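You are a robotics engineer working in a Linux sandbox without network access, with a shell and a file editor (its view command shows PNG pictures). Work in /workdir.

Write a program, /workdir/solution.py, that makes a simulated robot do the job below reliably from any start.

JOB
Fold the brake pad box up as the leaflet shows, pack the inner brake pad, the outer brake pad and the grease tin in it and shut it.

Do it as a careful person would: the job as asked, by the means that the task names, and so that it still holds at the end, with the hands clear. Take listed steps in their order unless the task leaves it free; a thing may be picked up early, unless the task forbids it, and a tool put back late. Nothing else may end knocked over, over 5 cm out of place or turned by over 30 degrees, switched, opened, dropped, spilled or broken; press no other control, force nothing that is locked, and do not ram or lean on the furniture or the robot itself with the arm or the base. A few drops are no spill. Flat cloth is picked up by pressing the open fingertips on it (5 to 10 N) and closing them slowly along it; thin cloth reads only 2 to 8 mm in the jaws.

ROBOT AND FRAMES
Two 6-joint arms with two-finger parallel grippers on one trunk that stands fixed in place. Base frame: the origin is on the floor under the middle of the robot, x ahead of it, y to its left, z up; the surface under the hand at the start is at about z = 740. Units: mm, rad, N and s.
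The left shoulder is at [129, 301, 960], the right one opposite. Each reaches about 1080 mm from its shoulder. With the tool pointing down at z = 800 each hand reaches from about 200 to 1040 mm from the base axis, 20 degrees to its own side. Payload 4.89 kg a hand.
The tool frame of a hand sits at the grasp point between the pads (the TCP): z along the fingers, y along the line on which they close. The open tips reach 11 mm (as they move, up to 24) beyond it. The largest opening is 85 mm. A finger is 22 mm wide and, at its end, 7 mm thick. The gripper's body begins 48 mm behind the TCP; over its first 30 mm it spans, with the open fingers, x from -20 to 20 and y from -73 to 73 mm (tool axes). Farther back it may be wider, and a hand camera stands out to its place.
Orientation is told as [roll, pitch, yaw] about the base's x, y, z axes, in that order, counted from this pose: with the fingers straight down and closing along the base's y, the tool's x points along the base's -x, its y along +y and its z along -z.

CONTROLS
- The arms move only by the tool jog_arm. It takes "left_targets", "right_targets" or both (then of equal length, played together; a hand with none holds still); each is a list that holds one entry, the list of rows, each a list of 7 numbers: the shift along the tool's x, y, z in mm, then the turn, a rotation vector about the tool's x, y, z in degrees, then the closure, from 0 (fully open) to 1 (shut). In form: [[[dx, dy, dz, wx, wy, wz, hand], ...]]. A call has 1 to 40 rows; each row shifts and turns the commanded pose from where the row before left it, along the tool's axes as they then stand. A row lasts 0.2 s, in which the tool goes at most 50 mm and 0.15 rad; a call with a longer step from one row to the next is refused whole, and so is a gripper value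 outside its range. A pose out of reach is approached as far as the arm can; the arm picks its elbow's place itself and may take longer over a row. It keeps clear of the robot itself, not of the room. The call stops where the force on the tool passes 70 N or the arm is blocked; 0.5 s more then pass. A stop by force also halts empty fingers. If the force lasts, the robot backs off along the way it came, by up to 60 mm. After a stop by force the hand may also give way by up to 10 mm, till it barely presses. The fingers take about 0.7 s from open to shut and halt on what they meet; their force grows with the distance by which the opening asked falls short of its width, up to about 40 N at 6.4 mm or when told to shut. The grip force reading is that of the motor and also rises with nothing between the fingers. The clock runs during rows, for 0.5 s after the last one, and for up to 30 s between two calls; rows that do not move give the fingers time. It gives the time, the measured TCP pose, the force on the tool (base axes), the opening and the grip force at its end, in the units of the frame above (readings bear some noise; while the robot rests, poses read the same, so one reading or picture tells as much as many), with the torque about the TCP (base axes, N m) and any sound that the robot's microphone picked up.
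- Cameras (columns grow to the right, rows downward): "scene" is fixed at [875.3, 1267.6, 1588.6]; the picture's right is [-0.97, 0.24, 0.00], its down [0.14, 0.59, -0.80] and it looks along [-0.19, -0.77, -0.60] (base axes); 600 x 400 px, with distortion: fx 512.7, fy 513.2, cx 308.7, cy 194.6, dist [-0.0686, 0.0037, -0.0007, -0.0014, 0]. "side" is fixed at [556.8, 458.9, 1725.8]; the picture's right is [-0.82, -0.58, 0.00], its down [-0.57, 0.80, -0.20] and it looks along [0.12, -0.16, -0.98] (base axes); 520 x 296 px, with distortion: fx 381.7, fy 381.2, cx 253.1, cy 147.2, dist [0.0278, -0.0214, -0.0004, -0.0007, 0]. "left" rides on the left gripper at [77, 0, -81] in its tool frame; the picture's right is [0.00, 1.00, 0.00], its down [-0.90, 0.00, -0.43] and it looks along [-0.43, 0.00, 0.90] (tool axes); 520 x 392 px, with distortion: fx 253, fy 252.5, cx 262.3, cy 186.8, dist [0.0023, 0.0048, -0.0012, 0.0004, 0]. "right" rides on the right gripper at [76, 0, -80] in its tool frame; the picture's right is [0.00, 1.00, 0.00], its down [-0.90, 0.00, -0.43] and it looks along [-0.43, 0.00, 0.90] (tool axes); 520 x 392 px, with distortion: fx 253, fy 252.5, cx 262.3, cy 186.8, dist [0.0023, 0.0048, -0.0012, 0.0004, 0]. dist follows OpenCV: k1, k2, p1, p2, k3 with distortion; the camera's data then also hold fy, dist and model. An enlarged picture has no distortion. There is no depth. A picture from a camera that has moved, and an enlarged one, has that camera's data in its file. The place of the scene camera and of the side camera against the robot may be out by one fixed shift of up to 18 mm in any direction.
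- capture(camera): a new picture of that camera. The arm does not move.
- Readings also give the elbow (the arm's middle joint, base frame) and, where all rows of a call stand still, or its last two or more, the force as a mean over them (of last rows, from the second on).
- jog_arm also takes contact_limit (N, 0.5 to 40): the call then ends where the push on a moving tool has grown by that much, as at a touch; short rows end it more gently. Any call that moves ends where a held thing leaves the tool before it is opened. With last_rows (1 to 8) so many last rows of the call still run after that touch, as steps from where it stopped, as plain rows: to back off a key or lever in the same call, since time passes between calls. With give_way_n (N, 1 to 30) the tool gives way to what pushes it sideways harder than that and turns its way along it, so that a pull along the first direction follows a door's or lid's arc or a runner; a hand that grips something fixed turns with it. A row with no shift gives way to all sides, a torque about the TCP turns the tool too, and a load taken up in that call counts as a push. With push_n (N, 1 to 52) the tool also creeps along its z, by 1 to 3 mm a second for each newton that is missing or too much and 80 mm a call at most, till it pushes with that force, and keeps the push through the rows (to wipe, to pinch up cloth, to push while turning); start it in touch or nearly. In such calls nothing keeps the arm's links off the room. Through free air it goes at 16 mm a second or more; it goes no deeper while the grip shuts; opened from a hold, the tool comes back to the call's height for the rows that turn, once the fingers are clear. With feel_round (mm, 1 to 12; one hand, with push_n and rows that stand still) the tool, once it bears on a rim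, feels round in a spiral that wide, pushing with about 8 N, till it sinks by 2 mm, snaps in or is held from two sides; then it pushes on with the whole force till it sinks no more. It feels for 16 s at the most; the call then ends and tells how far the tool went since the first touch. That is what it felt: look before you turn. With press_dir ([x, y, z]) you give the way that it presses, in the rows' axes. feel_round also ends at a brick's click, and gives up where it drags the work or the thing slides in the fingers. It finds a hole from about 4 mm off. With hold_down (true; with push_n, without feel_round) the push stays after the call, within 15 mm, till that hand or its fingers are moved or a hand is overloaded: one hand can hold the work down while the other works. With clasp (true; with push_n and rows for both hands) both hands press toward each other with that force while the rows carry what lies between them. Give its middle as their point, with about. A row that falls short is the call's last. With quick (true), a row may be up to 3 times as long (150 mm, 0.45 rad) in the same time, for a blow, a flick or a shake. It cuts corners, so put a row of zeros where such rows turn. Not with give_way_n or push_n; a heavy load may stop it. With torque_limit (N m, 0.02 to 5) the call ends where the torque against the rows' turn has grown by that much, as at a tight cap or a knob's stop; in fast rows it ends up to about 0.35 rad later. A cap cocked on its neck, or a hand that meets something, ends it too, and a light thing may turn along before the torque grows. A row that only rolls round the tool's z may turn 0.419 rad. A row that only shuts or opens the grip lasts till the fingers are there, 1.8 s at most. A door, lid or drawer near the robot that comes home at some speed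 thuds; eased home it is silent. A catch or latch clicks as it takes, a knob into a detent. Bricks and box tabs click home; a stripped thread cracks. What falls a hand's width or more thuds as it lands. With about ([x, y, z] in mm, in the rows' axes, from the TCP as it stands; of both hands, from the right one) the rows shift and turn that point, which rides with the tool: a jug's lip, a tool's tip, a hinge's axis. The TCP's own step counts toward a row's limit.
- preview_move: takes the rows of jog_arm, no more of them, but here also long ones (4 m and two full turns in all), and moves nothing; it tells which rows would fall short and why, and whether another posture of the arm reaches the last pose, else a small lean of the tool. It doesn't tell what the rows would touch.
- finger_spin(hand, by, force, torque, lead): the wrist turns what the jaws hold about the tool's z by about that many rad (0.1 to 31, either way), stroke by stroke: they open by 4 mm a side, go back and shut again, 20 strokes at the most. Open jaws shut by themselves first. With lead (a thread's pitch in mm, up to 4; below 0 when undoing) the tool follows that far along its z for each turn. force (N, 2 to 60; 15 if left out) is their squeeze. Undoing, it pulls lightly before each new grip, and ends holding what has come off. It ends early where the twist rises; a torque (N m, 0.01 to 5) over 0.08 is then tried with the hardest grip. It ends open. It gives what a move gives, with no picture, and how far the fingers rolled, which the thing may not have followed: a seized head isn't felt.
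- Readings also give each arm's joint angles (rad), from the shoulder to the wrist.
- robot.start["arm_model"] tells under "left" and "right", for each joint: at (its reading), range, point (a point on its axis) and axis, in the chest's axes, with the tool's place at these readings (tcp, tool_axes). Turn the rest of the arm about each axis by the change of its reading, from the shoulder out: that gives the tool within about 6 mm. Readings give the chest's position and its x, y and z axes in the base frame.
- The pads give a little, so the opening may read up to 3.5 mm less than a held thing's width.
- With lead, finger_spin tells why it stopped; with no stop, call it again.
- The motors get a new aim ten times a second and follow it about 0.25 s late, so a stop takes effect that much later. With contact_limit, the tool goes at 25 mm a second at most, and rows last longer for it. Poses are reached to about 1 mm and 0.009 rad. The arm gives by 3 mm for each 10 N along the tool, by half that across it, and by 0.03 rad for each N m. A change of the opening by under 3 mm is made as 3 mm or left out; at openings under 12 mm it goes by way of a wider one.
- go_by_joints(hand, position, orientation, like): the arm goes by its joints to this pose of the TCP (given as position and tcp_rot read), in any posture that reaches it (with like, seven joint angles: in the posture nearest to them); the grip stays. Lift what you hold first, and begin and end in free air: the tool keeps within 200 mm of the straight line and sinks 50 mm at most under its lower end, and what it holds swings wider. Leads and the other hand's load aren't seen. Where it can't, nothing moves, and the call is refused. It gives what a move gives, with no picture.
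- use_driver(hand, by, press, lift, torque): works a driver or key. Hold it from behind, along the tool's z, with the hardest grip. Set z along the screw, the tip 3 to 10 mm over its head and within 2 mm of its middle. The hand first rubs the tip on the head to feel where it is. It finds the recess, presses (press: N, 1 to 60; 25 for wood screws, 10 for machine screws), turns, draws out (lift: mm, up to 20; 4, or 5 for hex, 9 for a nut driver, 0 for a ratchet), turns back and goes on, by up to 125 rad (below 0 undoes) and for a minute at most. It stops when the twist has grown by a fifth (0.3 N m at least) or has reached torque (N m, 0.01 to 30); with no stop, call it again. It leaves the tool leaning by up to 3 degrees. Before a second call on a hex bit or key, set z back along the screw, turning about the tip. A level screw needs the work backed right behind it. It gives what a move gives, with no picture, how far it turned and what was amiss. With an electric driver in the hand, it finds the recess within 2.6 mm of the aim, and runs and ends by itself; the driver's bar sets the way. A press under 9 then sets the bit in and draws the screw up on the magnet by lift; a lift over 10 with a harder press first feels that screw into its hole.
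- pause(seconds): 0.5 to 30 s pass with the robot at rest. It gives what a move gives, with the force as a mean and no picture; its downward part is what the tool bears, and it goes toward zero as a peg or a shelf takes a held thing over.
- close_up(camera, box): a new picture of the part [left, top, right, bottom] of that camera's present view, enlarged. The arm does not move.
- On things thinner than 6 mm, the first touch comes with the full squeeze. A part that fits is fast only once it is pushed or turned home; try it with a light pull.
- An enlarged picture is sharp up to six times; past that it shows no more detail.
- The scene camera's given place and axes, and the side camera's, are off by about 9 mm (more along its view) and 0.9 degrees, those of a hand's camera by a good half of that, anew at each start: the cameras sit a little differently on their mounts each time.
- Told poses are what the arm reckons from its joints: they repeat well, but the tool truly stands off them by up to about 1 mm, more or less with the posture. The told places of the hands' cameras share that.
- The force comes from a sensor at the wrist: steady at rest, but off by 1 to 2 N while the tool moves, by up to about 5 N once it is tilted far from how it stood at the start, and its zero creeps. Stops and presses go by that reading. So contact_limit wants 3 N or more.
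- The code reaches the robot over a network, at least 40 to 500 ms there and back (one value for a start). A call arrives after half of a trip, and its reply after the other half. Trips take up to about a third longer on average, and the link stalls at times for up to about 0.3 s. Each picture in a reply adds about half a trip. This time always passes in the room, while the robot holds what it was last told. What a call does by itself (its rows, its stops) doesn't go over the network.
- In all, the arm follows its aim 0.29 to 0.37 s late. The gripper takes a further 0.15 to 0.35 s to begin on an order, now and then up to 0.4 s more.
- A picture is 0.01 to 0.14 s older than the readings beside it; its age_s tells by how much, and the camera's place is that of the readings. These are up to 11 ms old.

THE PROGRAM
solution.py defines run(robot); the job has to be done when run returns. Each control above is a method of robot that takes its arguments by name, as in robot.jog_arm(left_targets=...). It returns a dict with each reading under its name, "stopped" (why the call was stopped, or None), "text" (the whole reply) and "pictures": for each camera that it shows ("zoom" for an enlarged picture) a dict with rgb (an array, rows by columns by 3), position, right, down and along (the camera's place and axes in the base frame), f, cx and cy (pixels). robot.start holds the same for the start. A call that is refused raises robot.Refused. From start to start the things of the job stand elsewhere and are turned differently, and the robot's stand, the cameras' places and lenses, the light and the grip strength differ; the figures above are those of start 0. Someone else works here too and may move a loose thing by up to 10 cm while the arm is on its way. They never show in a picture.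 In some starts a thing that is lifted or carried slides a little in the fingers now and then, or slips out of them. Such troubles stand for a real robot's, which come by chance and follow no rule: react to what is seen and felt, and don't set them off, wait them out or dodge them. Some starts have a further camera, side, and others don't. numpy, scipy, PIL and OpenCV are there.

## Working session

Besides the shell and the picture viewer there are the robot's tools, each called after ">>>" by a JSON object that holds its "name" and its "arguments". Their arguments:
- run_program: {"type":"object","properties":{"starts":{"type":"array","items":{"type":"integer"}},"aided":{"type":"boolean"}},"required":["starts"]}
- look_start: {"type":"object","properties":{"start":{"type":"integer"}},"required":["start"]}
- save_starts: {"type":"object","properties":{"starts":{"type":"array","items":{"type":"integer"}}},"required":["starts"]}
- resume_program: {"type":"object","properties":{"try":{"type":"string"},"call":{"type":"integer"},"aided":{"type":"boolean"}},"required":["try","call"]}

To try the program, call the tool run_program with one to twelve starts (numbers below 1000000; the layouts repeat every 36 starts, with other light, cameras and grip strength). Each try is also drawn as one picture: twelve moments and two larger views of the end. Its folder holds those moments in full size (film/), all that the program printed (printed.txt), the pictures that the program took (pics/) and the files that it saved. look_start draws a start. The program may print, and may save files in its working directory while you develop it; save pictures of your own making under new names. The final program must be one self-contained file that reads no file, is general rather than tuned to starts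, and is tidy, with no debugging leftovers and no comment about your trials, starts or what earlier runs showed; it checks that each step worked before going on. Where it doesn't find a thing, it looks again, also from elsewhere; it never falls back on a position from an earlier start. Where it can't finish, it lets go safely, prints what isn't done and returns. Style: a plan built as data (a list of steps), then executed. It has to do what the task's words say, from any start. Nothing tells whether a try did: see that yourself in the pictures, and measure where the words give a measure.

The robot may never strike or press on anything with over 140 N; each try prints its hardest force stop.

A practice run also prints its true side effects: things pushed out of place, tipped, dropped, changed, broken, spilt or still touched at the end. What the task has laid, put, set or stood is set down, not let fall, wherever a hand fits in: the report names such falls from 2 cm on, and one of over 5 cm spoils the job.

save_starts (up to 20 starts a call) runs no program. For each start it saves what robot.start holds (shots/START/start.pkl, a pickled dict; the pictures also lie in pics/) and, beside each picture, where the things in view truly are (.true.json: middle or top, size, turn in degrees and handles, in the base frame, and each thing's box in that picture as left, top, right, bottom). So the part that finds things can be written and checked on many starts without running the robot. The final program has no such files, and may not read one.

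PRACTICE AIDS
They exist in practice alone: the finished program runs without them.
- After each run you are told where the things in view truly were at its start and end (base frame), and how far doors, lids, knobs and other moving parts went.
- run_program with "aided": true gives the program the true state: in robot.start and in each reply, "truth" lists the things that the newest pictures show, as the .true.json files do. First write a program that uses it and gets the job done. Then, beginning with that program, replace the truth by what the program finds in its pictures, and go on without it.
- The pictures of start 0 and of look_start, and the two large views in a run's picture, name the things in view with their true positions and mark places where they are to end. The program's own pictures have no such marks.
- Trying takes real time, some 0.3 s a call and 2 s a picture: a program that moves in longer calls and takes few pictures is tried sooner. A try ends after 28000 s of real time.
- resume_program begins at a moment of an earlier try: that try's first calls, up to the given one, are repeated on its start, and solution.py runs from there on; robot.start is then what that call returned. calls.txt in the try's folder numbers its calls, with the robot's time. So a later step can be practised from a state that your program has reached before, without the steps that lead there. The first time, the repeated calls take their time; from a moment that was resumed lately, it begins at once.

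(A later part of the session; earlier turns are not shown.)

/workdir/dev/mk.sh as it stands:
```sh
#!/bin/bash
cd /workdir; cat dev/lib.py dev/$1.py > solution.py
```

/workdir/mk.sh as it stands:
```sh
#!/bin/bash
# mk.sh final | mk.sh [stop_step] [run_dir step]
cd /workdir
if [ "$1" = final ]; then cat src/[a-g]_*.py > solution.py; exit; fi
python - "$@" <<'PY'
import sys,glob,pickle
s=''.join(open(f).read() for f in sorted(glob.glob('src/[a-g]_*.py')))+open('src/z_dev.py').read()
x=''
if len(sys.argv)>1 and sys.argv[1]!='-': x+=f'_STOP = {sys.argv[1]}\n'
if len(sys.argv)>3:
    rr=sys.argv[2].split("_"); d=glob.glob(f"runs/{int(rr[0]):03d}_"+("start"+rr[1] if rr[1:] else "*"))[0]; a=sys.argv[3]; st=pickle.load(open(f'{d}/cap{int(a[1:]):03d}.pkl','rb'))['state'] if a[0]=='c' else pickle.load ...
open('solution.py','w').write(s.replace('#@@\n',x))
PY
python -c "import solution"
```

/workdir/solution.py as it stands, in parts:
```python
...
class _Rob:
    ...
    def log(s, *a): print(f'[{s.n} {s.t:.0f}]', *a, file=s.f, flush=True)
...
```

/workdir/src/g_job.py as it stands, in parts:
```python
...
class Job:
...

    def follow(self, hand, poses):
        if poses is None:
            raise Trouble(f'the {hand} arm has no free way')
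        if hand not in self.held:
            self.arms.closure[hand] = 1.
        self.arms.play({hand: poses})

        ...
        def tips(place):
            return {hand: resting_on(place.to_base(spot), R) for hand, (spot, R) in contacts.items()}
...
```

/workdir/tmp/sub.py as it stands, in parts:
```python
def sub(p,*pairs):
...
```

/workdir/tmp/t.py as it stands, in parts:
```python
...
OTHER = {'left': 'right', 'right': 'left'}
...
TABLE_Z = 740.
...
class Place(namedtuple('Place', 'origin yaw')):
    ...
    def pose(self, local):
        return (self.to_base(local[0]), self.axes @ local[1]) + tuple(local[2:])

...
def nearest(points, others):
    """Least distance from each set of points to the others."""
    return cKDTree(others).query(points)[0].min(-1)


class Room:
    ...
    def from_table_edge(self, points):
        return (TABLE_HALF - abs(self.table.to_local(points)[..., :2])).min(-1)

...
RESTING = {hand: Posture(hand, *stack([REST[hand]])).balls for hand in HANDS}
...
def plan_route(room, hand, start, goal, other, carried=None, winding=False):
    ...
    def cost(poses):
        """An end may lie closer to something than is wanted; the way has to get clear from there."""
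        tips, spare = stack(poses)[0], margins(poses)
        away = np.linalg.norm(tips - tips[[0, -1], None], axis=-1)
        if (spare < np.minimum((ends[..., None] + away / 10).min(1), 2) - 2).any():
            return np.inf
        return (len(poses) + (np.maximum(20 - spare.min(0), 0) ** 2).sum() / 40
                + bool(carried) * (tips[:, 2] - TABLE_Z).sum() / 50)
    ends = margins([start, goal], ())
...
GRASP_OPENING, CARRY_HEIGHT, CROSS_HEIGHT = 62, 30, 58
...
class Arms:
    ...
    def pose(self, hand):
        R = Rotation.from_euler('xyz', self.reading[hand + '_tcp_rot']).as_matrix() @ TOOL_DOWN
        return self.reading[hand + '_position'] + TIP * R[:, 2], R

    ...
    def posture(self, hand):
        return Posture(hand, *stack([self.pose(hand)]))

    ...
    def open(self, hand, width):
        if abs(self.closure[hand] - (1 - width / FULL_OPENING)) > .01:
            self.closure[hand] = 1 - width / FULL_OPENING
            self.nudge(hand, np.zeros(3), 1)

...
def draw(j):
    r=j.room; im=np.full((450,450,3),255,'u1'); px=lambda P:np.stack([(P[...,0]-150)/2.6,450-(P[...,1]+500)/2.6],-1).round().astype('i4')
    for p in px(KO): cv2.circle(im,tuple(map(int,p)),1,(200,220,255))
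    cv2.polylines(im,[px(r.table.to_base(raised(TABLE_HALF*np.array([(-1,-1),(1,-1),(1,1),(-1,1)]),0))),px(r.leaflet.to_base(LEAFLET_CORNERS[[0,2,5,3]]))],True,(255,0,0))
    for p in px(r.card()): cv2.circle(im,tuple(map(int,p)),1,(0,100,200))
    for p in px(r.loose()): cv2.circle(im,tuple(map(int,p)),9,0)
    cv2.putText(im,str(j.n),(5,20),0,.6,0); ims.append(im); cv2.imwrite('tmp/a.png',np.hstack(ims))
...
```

```bash
cd /workdir; cat tmp/capl.py; cat tmp/two.sh; cat tmp/dry.py | head -150; cat runs/074_start16/printed.txt
```

```text
import pickle,sys,glob,time
np.set_printoptions(suppress=True,precision=1,linewidth=200)
def _lp(p): return None if p is None else Place(np.array(p[0]), p[1])
def load(run,n):
    rr=str(run).split("_"); d=pickle.load(open(glob.glob("runs/%03d_%s/cap%03d.pkl"%(int(rr[0]),"start"+rr[1] if rr[1:] else "*",n))[0],'rb')); p=d['picture']; p['rgb']=cv2.imdecode(np.frombuffer(p['rgb'],np.uint8),1)
    st=d['state']; c=Camera(5,.5); c.known=len(st['done'])>2; e,tc=st['cams'][d['camera']]; c.error=np.array(e); c.table_colour=None if tc is None else np.array(tc,np.float32)
    d['view']=View(p,c,d['balls']); d['box']=_lp(st['box']); d['angles']=st['angles']; d['creased']=st['creased']
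    t=d['truth'].get('brake pad box'); d['tbox']=t and Place(vec(*t['centre'][:2],740),t['yaw']); d['tang']={k:d['truth'].get(k,{}).get('now',0) for k in PANELS}
    return d
def overlay(v,place,angles,scale=1):
    im=cv2.resize(v.picture['rgb'][...,::-1].copy(),None,fx=scale,fy=scale,interpolation=cv2.INTER_CUBIC)
    if place is not None:
      for s in placed(BOX,place,angles):
        cv2.polylines(im,[np.round(((v.project(s[len(s)//2:])+.5)*scale-.5)*8).astype('i4')],True,(0,0,255),1,cv2.LINE_AA,3)
    return im
def classes(v):
    im=np.zeros(v.seen.shape+(3,),'u1'); e=v.evidence(BOX); im[e>0]=(0,160,255); im[e<0]=(200,80,0); im[v.seen==0]=(0,90,0); return im
def sheet(ims,cols,name='tmp/a.png'):
    h,w=max(i.shape[0] for i in ims),max(i.shape[1] for i in ims); ims=[np.pad(i,((0,h-i.shape[0]),(0,w-i.shape[1]),(0,0))) for i in ims]
    ims+= [ims[0]*0]*(-len(ims)%cols); cv2.imwrite(name,np.vstack([np.hstack(ims[i:i+cols]) for i in range(0,len(ims),cols)]))
#!/bin/bash
cd /workdir; cat src/[a-$2]_*.py tmp/$1.py > tmp/t.py; export OMP_NUM_THREADS=1; (python tmp/t.py 0 > tmp/o0.txt 2>&1 & python tmp/t.py 1 > tmp/o1.txt 2>&1; wait); grep -hv '^[0-9]' tmp/o0.txt tmp/o1.txt; grep -h '^[0-9]' tmp/o0.txt tmp/o1.txt | sort -s -n -k1,1
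import pickle,sys,time,traceback
sys.path.insert(0,'tmp'); from lay import L
np.set_printoptions(suppress=True,precision=0)
S={**pickle.load(open('tmp/scene0.pkl','rb')),**pickle.load(open('tmp/scene1.pkl','rb'))}
class Fake:
    class Refused(Exception): pass
    def __init__(s,st):
        s.start=st; s.r=dict(st,stopped=None,text=''); s.t=0; s.calls=0
        s.p={h:(np.array(st[h+'_position']),Rotation.from_euler('xyz',st[h+'_tcp_rot']).as_matrix()@TOOL_DOWN) for h in HANDS}
    def jog_arm(s,contact_limit=None,**kw):
        s.calls+=1; s.t+=.8
        for k,rows in kw.items():
            h=k[:-8]; p,R=s.p[h]; assert len(rows[0])<=40
            for r in rows[0]:
                r=np.array(r); assert np.linalg.norm(r[:3])<=50 and np.linalg.norm(r[3:6])<8.59,r
                p,R=p+R@r[:3],R@spin(r[3:6]); s.t+=max(.2,np.linalg.norm(r[:3])/25*bool(contact_limit))/len(kw)
            s.p[h]=p,R; s.r[h+'_position']=list(p); s.r[h+'_tcp_rot']=Rotation.from_matrix(R@TOOL_DOWN).as_euler('xyz')
            s.r[h+'_grip_width']=max(45,85.2*(1-r[6]))
        return s.r
    def pause(s,seconds): s.t+=seconds; return s.r
class V:
    def __init__(s,p): s.position=p
class Dry(Job):
    def capture(s,h): s.pics+=1; t,R=s.arms.pose(h); return V(t+R@CAMERA_AT)
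    def see_box(s,v,g=(),u=(),l=0): return 0
    def lift_edge(s,h,l): s.perform(h,l.moves+l.rise+l.rest); return 0
    def shove(s,h,e,sh): s.arms.clicks=2
    def survey(s):
        b,tb,_,lf=S[s.n]; s.room.box,s.room.table,s.room.leaflet=Place(*b),Place(*tb),Place(*lf)
        for n in SOLIDS: s.room.things[n]=Place(vec(*L[s.n][n]['centre'][:2],740),L[s.n][n]['yaw'])
    def look_at_thing(s,name):
        m=s.room.things[name].origin; s.pics+=2; s.go_look(HANDS,m+raised([66*heading(t)[:2] for t in range(0,360,45)],0),220)
    def press_on(s,hand,pose,force):
        s.approach(hand,(pose[0]+6*Z,pose[1]),above=50); s.pressing.add(hand); s.arms.nudge(hand,-6*Z,4)
    def slide(s,c,places,f):
        s.log.append(f"{'box' if f>=15 else 'pad' if f==9 else 'tin'}{''.join(h[0] for h in c)}:{np.linalg.norm(places[-1].origin-places[0].origin):.0f}/{places[-1].yaw-places[0].yaw:.0f}"); Job.slide(s,c,places,f)
Arms.settle=lambda *a,**k: np.zeros(3)
Press=lambda *a: Dwell(a[3])
fit_outline=lambda views,place,angles,**k: Sighting(place,angles,1)
sight_thing=lambda v,s,p:(p,1)
ims=[]; ts=clearing; KO=np.zeros((1,3))
def clearing(room,name,keep_off):
    global KO; KO=keep_off; w=ts(room,name,keep_off); j.log.append(f'{name[0]}>{w[0][0]}{np.linalg.norm(w[1][0]-w[2][0]):.0f}'); return w
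def draw(j):
    r=j.room; im=np.full((450,450,3),255,'u1'); px=lambda P:np.stack([(P[...,0]-150)/2.6,450-(P[...,1]+500)/2.6],-1).round().astype('i4')
    for p in px(KO): cv2.circle(im,tuple(map(int,p)),1,(200,220,255))
    cv2.polylines(im,[px(r.table.to_base(raised(TABLE_HALF*np.array([(-1,-1),(1,-1),(1,1),(-1,1)]),0))),px(r.leaflet.to_base(LEAFLET_CORNERS[[0,2,5,3]]))],True,(255,0,0))
    for p in px(r.card()): cv2.circle(im,tuple(map(int,p)),1,(0,100,200))
    for p in px(r.loose()): cv2.circle(im,tuple(map(int,p)),9,0)
    cv2.putText(im,str(j.n),(5,20),0,.6,0); ims.append(im); cv2.imwrite('tmp/a.png',np.hstack(ims))
for n in ([int(a) for a in sys.argv[2:]] or range(int(sys.argv[1]),36,2)):
    r=Fake(pickle.load(open(f'shots/{n}/start.pkl','rb'))); j=Dry(r); j.n=n; j.log=[]; j.pics=0; t0=time.time()
    for step in PLAN:
        j.tried.clear()
        if step.fold: j.room.box=j.room.box.moved(1.6,0)
        try: j.survey() if step is PLAN[0] else step.do(j)
        except Trouble as e:
            j.log.append(f'FAIL {step.name}: {e} @{[f.name for f in traceback.extract_tb(e.__traceback__)][1:]}'); draw(j); break
        j.done.append(step.name)
        if step is PLAN[1]: j.log.append(f"at {j.room.box.origin[:2]} {j.room.box.yaw:.0f} m{min(c.best(j.room,j.room.box)[0] for c in j.choosers()):.0f}")
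    print(n,*j.log,f'| {r.t:.0f}s {r.calls}c {j.pics}p cpu {time.time()-t0:.0f}',flush=True)
pack the inner brake pad: stopped in row 15 (left hand): the held thing left the tool; the commanded pose is now the measured one
The box is folded, packed and shut.
```

View /workdir/runs/074_start16/film.png

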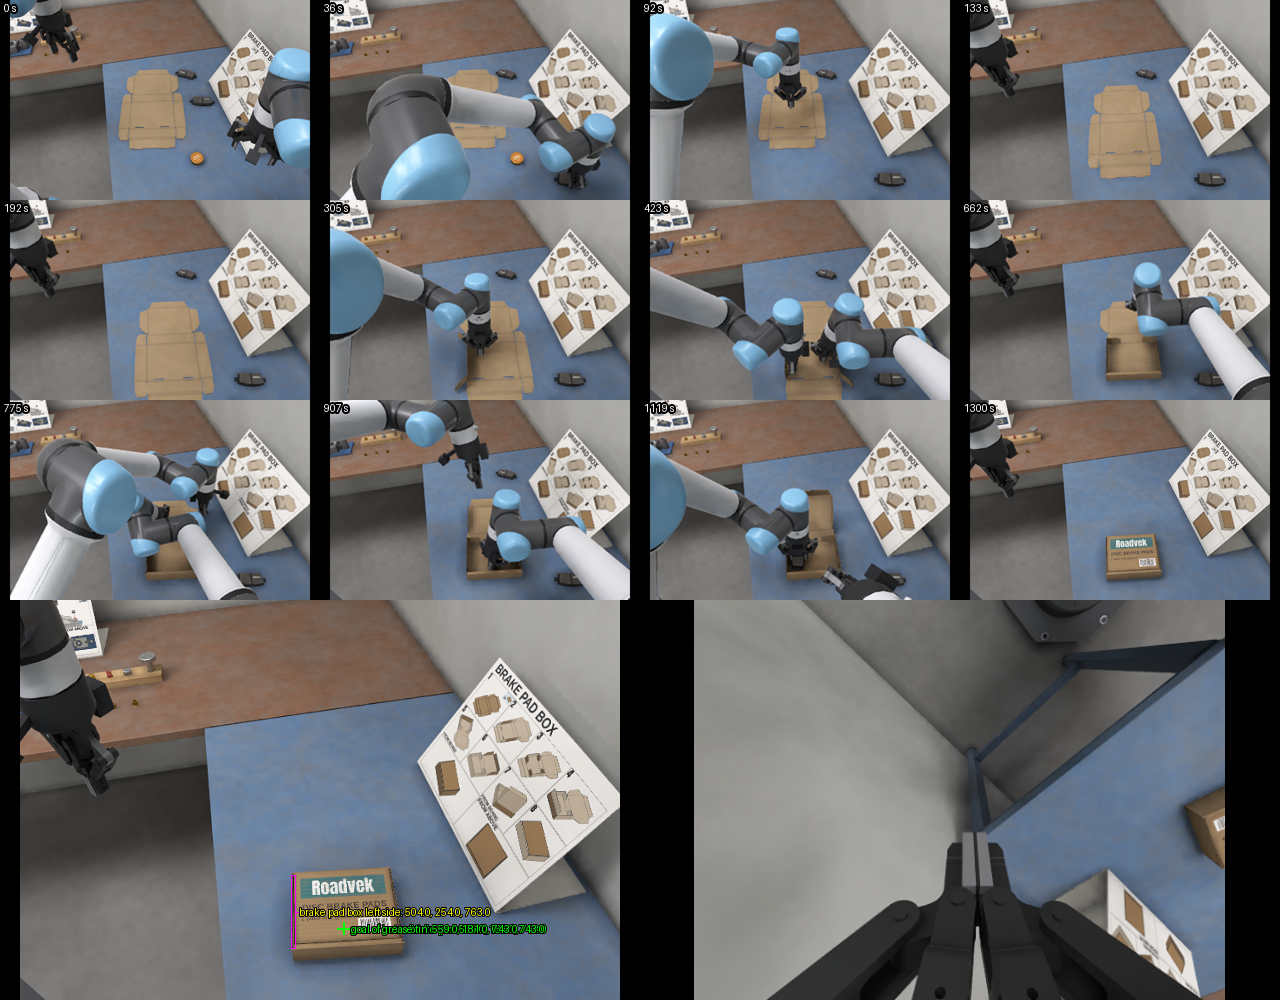

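```bash
cd /workdir/tmp; cat sub.py; python - <<'EOF'
from sub import sub
sub('e', """        return (len(poses) + (np.maximum(20 - spare.min(0), 0) ** 2).sum() / 40
                + bool(carried) * (tips[:, 2] - TABLE_Z).sum() / 50)""",
"""        return (len(poses) + (np.maximum(20 - spare.min(0), 0) ** 2).sum() / 40
                + bool(carried) * np.maximum(tips[:, 2] - TABLE_Z - 40, 0).sum() / 3)""")
s=open('dry.py').read()
if 'def follow' not in s:
    s=s.replace("    def slide(s,c,places,f):","""    def follow(s,hand,poses):
        if poses and hand in s.held: s.log.append(f"^{max(p[0][2] for p in poses)-740:.0f}/{len(poses)}")
        Job.follow(s,hand,poses)
    def slide(s,c,places,f):""")
    open('dry.py','w').write(s)
EOF
cd ..; (tmp/two.sh dry g > tmp/dry.out 2>&1; echo finished) | tail -1; cut -c1-250 tmp/dry.out
```

```text
def sub(p,*pairs):
    p='/workdir/src/'+[f for f in __import__('os').listdir('/workdir/src') if f.startswith(p+'_')][0]
    s=open(p).read()
    for a,b in zip(pairs[::2],pairs[1::2]):
        if '...' in a and a.count('<...>'):
            x,y=a.split('<...>'); assert s.count(x)==1,(p,x,s.count(x)); i=s.index(x); k=s.index(y,i+len(x)) if y else len(s); s=s[:i]+b+s[k:]
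        else:
            assert s.count(a)==1,(p,a,s.count(a)); s=s.replace(a,b)
    open(p,'w').write(s)
finished
0 o>l117 ^29/6 g>l225 ^29/6 boxl:175/0 boxlr:0/-18 at [623. 210.] 110 m11 ^30/6 ^30/6 ^30/4 | 960s 310c 47p cpu 37
1 o>l387 ^29/10 boxl:208/0 boxl:120/0 at [553. 215.] 128 m25 ^30/6 ^30/6 ^30/2 | 916s 293c 45p cpu 18
2 o>l279 ^29/8 g>l270 ^29/8 boxl:193/0 boxl:122/0 at [651. 124.] 106 m13 padl:105/0 ^30/8 ^30/4 ^30/4 | 1006s 316c 49p cpu 33
3 boxl:34/0 at [696.  14.] 339 m21 padl:95/0 ^30/17 padr:54/0 ^70/10 ^30/2 | 961s 285c 46p cpu 15
4 boxl:161/0 at [534.  21.] 353 m25 ^30/10 ^30/6 ^30/4 | 884s 272c 42p cpu 11
5 boxl:120/0 at [ 571. -111.] 95 m22 boxl:72/0 padr:121/0 ^30/8 ^30/8 tinr:30/0 ^30/2 | 970s 297c 47p cpu 16
6 boxl:192/0 at [497. -95.] 279 m24 padr:47/0 ^30/10 ^30/10 ^30/2 | 946s 280c 44p cpu 14
7 o>l166 ^29/4 boxl:204/0 at [606. 165.] 132 m25 padl:105/0 ^30/8 ^30/10 ^30/2 | 934s 294c 46p cpu 17
8 g>l153 ^29/4 boxl:136/0 boxlr:0/54 at [523. 245.] 183 m18 ^30/6 ^30/10 ^70/10 | 929s 299c 45p cpu 33
9 o>r106 ^29/6 g>r108 ^29/3 boxl:107/0 boxlr:0/36 at [662. -59.] 117 m25 padr:87/0 ^30/8 ^30/2 ^70/12 | 1033s 321c 49p cpu 22
10 boxl:120/0 boxlr:0/18 at [625. -55.] 107 m25 ^30/4 ^30/8 ^30/4 | 952s 289c 43p cpu 16
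11 o>l268 ^29/6 g>l240 ^29/6 boxl:208/0 boxl:129/0 at [586. 215.] 100 m11 ^30/12 ^30/10 ^30/4 | 969s 305c 47p cpu 29
12 o>l47 ^29/6 boxl:196/0 boxl:144/0 at [462. -86.] 266 m22 padr:75/0 ^30/12 ^30/4 ^30/9 | 1028s 305c 47p cpu 24
13 i>r135 ^29/6 o>r211 ^29/5 g>r223 ^29/12 boxl:208/0 boxl:129/0 at [ 575. -211.] 54 m25 ^30/12 ^30/3 ^30/5 | 992s 322c 49p cpu 22
14 o>r171 ^29/4 boxl:198/0 g>l67 ^29/2 boxl:48/0 at [655.  77.] 114 m25 padl:90/0 ^30/10 ^30/4 ^30/4 | 989s 314c 49p cpu 21
15 g>l75 ^29/2 boxl:54/0 boxlr:0/36 at [632. 291.] 175 m18 ^30/6 padl:45/0 ^30/10 ^130/16 | 943s 300c 47p cpu 32
16 o>l384 ^29/10 g>l318 ^29/8 padl:54/0 i>l34 ^29/6 boxl:208/0 boxl:120/0 at [537. 150.] 304 m24 ^70/28 ^30/12 ^30/6 | 1046s 330c 51p cpu 34
17 boxl:190/0 g>l95 ^29/4 boxl:99/0 at [587. 163.] 144 m25 padl:47/0 ^30/8 ^30/2 ^30/6 | 952s 301c 47p cpu 21
18 boxl:204/0 at [569. 189.] 142 m21 ^30/6 ^30/12 ^30/2 | 878s 272c 42p cpu 15
19 boxl:187/0 at [581. 165.] 150 m20 padl:60/0 ^30/6 ^30/4 ^30/2 | 904s 281c 44p cpu 17
20 o>l215 ^29/6 g>l221 ^29/6 boxl:208/0 boxl:120/0 at [439.  99.] 282 m21 ^30/38 ^30/6 ^30/4 | 973s 304c 47p cpu 25
21 o>l354 ^29/8 g>l218 ^29/6 boxl:197/0 boxl:187/0 at [576. 151.] 340 m25 padl:45/0 ^30/38 ^30/12 ^30/6 | 1039s 317c 49p cpu 25
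22 o>r229 ^29/6 boxl:175/0 at [ 602. -109.] 107 m25 ^30/10 ^30/10 ^30/6 | 938s 286c 44p cpu 16
23 boxlr:0/36 at [ 618. -121.] 121 m25 padr:225/0 ^30/6 ^30/6 ^30/2 | 953s 288c 44p cpu 18
24 o>l170 ^29/4 boxl:206/0 boxlr:0/18 at [602. 174.] 123 m25 padl:76/0 ^30/12 ^30/6 ^30/2 | 957s 307c 47p cpu 25
25 o>l197 ^29/6 g>l197 ^29/6 boxl:200/0 boxl:193/0 at [588. 150.] 332 m25 padl:30/0 ^30/10 ^30/10 ^30/4 | 977s 314c 49p cpu 22
26 g>l91 ^29/4 o>l256 ^29/10 boxl:154/0 at [661. 178.] 99 m10 boxlr:0/36 padl:75/0 ^30/12 ^30/6 ^30/8 | 990s 318c 49p cpu 26
27 g>r95 ^29/3 boxl:122/0 boxlr:0/36 at [659. -62.] 116 m25 padr:54/0 ^30/6 padr:45/0 ^30/4 ^30/9 | 1012s 316c 49p cpu 21
28 boxl:168/0 at [616. -71.] 106 m25 ^30/4 ^30/8 ^30/4 | 916s 274c 42p cpu 13
29 boxl:87/0 at [605. 174.] 124 m25 padl:142/0 ^30/6 ^30/10 ^30/2 | 902s 279c 44p cpu 16
30 i>l309 ^29/8 g>l183 ^29/6 boxl:209/0 boxl:76/0 at [599. 197.] 119 m18 ^30/8 ^30/6 ^30/4 | 960s 308c 47p cpu 32
31 boxl:129/0 boxlr:0/18 at [ 611. -118.] 109 m25 boxl:24/0 ^30/8 ^30/8 ^30/4 | 960s 294c 44p cpu 17
32 o>l462 ^29/12 g>l450 ^29/12 padl:15/0 i>l47 ^29/12 boxl:202/0 boxl:192/0 boxl:54/0 at [623. 184.] 113 m14 ^30/6 ^70/14 ^30/8 | 1050s 338c 52p cpu 34
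33 boxl:107/0 at [607. 189.] 125 m19 padl:120/0 ^30/10 ^30/6 ^30/2 | 893s 279c 44p cpu 19
34 g>l151 ^29/4 boxl:192/0 boxl:87/0 at [579. 136.] 162 m25 ^30/6 ^30/12 ^30/8 | 951s 295c 45p cpu 16
35 o>l91 ^29/4 g>l291 ^29/10 boxl:140/0 at [554. 186.] 308 m24 padl:60/0 ^70/26 ^30/12 ^30/4 | 954s 303c 48p cpu 21
```

```bash
cd /workdir; python - <<'EOF'
s=open('tmp/dry.py').read()
s=s.replace("""s.log.append(f"^{max(p[0][2] for p in poses)-740:.0f}/{len(poses)}")
""","""s.log.append(f"^{max(p[0][2] for p in poses)-740:.0f}/{len(poses)}")
        if poses and hand in s.held and max(p[0][2] for p in poses)>790:
            global KO; KO=np.array([p[0] for p in poses]); draw(s); pickle.dump((s.room.__dict__,hand,s.arms.aim[hand],poses[-1],s.arms.posture(OTHER[hand]).balls[0],s.held[hand]),open(f'tmp/hi{s.n}.pkl','wb'))
""").replace("1,(200,220,255))","3,(0,0,255))")
open('tmp/dry.py','w').write(s)
EOF
cat src/[a-g]_*.py tmp/dry.py > tmp/t.py; export OMP_NUM_THREADS=1; (python tmp/t.py 0 3 8 9 15 >/dev/null; cp tmp/a.png tmp/b.png) ; python tmp/t.py 0 16 32 35 > /dev/null; python -c "
import cv2,numpy as np
a=cv2.imread('tmp/a.png');b=cv2.imread('tmp/b.png');a=np.pad(a,((0,0),(0,b.shape[1]-a.shape[1]),(0,0)));cv2.imwrite('tmp/a.png',np.vstack([b,a]))"
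```

```text
(no output)
```

View /workdir/tmp/a.png

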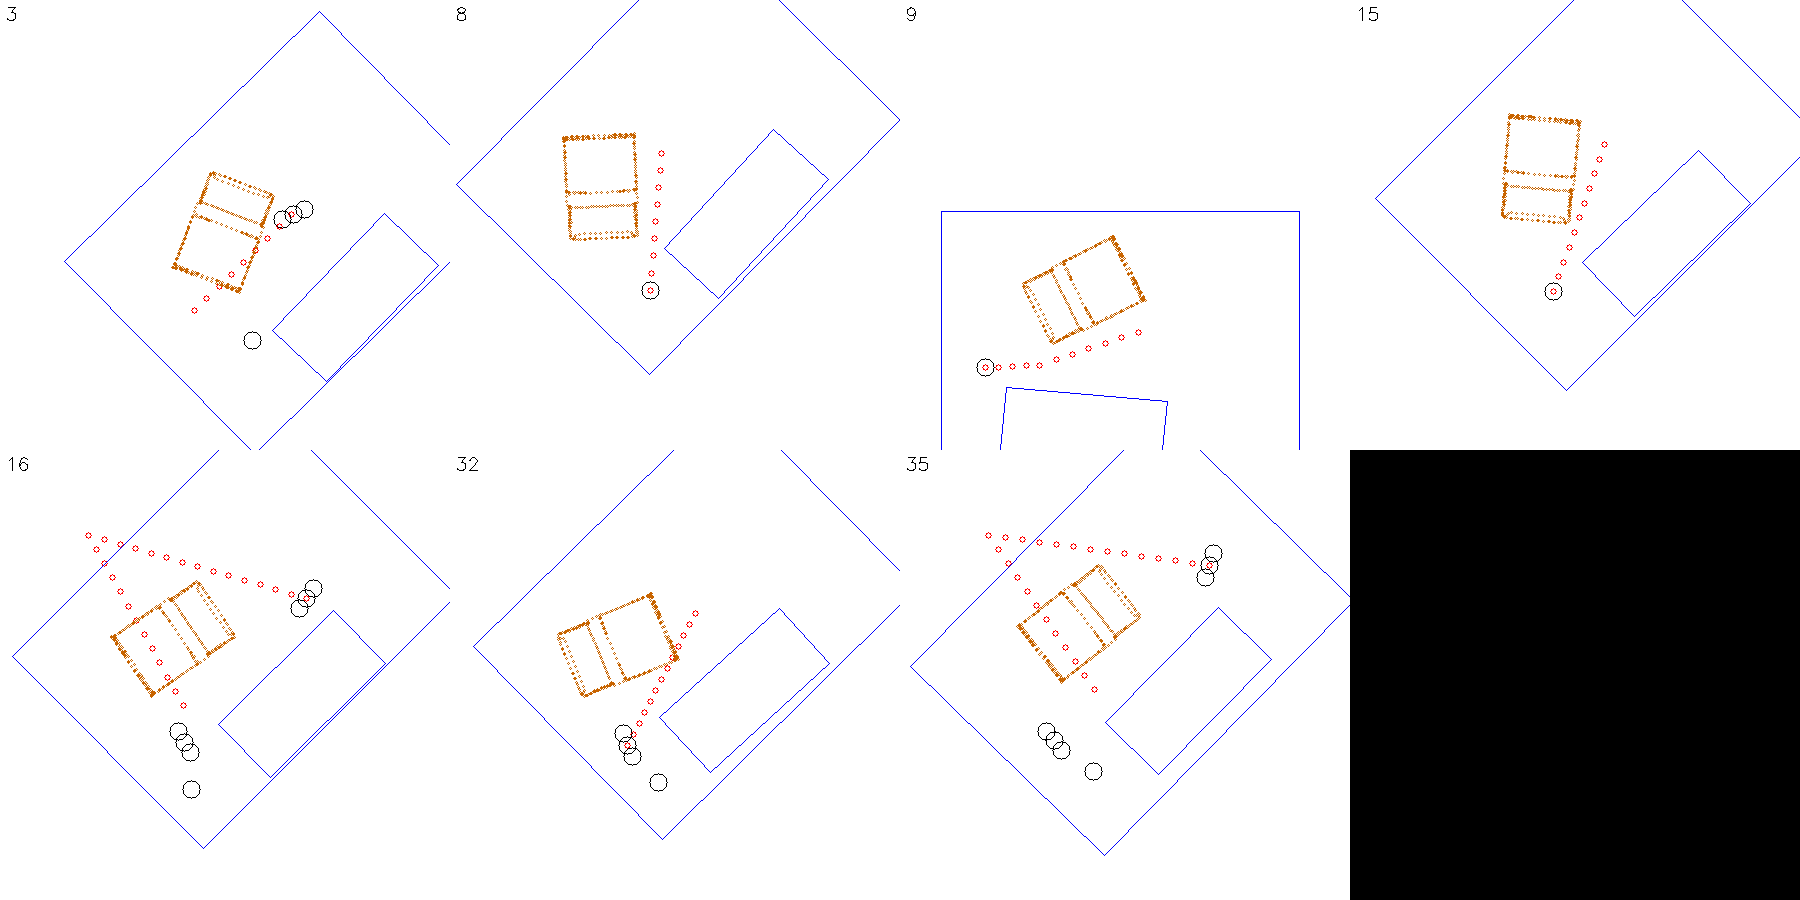

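```bash
cd /workdir/tmp; python - <<'EOF'
from sub import sub
sub('e', """                + bool(carried) * np.maximum(tips[:, 2] - TABLE_Z - 40, 0).sum() / 3)""",
"""                + bool(carried) * fall_risk(poses))""",
"""            free = np.minimum(free, 2 * nearest(load, card) - 50)
""", """            free = np.minimum.reduce([free, 2 * nearest(load, card) - 50, room.from_table_edge(tips) - 25])
""",
"""def plan_route(room""", """def fall_risk(poses):
    \"\"\"A thing may slip from the jaws, so it is carried low.\"\"\"
    return sum(max(tip[2] - TABLE_Z - 40, 0) for tip, _ in poses) / 3


def plan_route(room""",
"""    return max(ways, key=lambda way: way[0])[1:] if ways else None""",
"""    best = (-np.inf, None)
    for worth, hand, (tip, R), step, berth in sorted(ways, key=lambda way: -way[0])[:24]:
        if worth > best[0]:
            poses = plan_route(room, hand, (tip + CARRY_HEIGHT * Z, R), room.box.pose(step), RESTING[OTHER[hand]][0], name)
            worth -= fall_risk(poses) / 8 if poses else 100
            best = max(best, (worth, (hand, (tip, R), step, berth)), key=lambda way: way[0])
    return best[1]""",
"+ [130 * aside, -130 * aside]", "+ [k * aside for k in (130, -130, 260, -260)]")
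EOF
cd ..; cat src/[a-g]_*.py tmp/dry.py > tmp/t.py; export OMP_NUM_THREADS=1; rm tmp/a.png; python tmp/t.py 0 3 8 9 15 16 32 35 | cut -c1-250
```

```text
3 boxl:34/0 at [696.  14.] 339 m21 padl:95/0 ^30/14 padr:54/0 ^70/10 ^30/2 | 959s 285c 46p cpu 19
8 g>l153 ^29/4 boxl:136/0 boxlr:0/54 at [523. 245.] 183 m18 ^30/6 ^30/10 ^30/12 | 927s 299c 45p cpu 37
9 o>r106 ^29/6 g>r108 ^29/3 boxl:107/0 boxlr:0/36 at [662. -59.] 117 m25 padr:87/0 ^30/8 ^30/2 ^30/12 | 1034s 321c 49p cpu 26
15 g>l75 ^29/2 boxl:54/0 boxlr:0/36 at [632. 291.] 175 m18 ^30/6 padl:45/0 ^30/10 ^30/12 | 943s 300c 47p cpu 32
16 o>l384 ^29/10 g>l318 ^29/8 padl:54/0 i>l34 ^29/6 boxl:208/0 boxl:120/0 at [537. 150.] 304 m24 ^30/18 ^30/12 ^30/6 | 1046s 330c 51p cpu 32
32 o>l462 ^29/12 g>l450 ^29/12 padl:15/0 i>l47 ^29/12 boxl:202/0 boxl:192/0 boxl:54/0 at [623. 184.] 113 m14 ^30/6 ^30/12 ^30/8 | 1051s 338c 52p cpu 39
35 o>l91 ^29/4 g>l291 ^29/10 boxl:140/0 at [554. 186.] 308 m24 padl:60/0 ^30/14 ^30/12 ^30/4 | 951s 303c 48p cpu 21
```

```bash
cd /workdir/tmp; python - <<'EOF'
from sub import sub
sub('g', "ATTEMPTS = 5", "ATTEMPTS = 8")
EOF
cd ..; ./mk.sh
```

```text
(no output)
```

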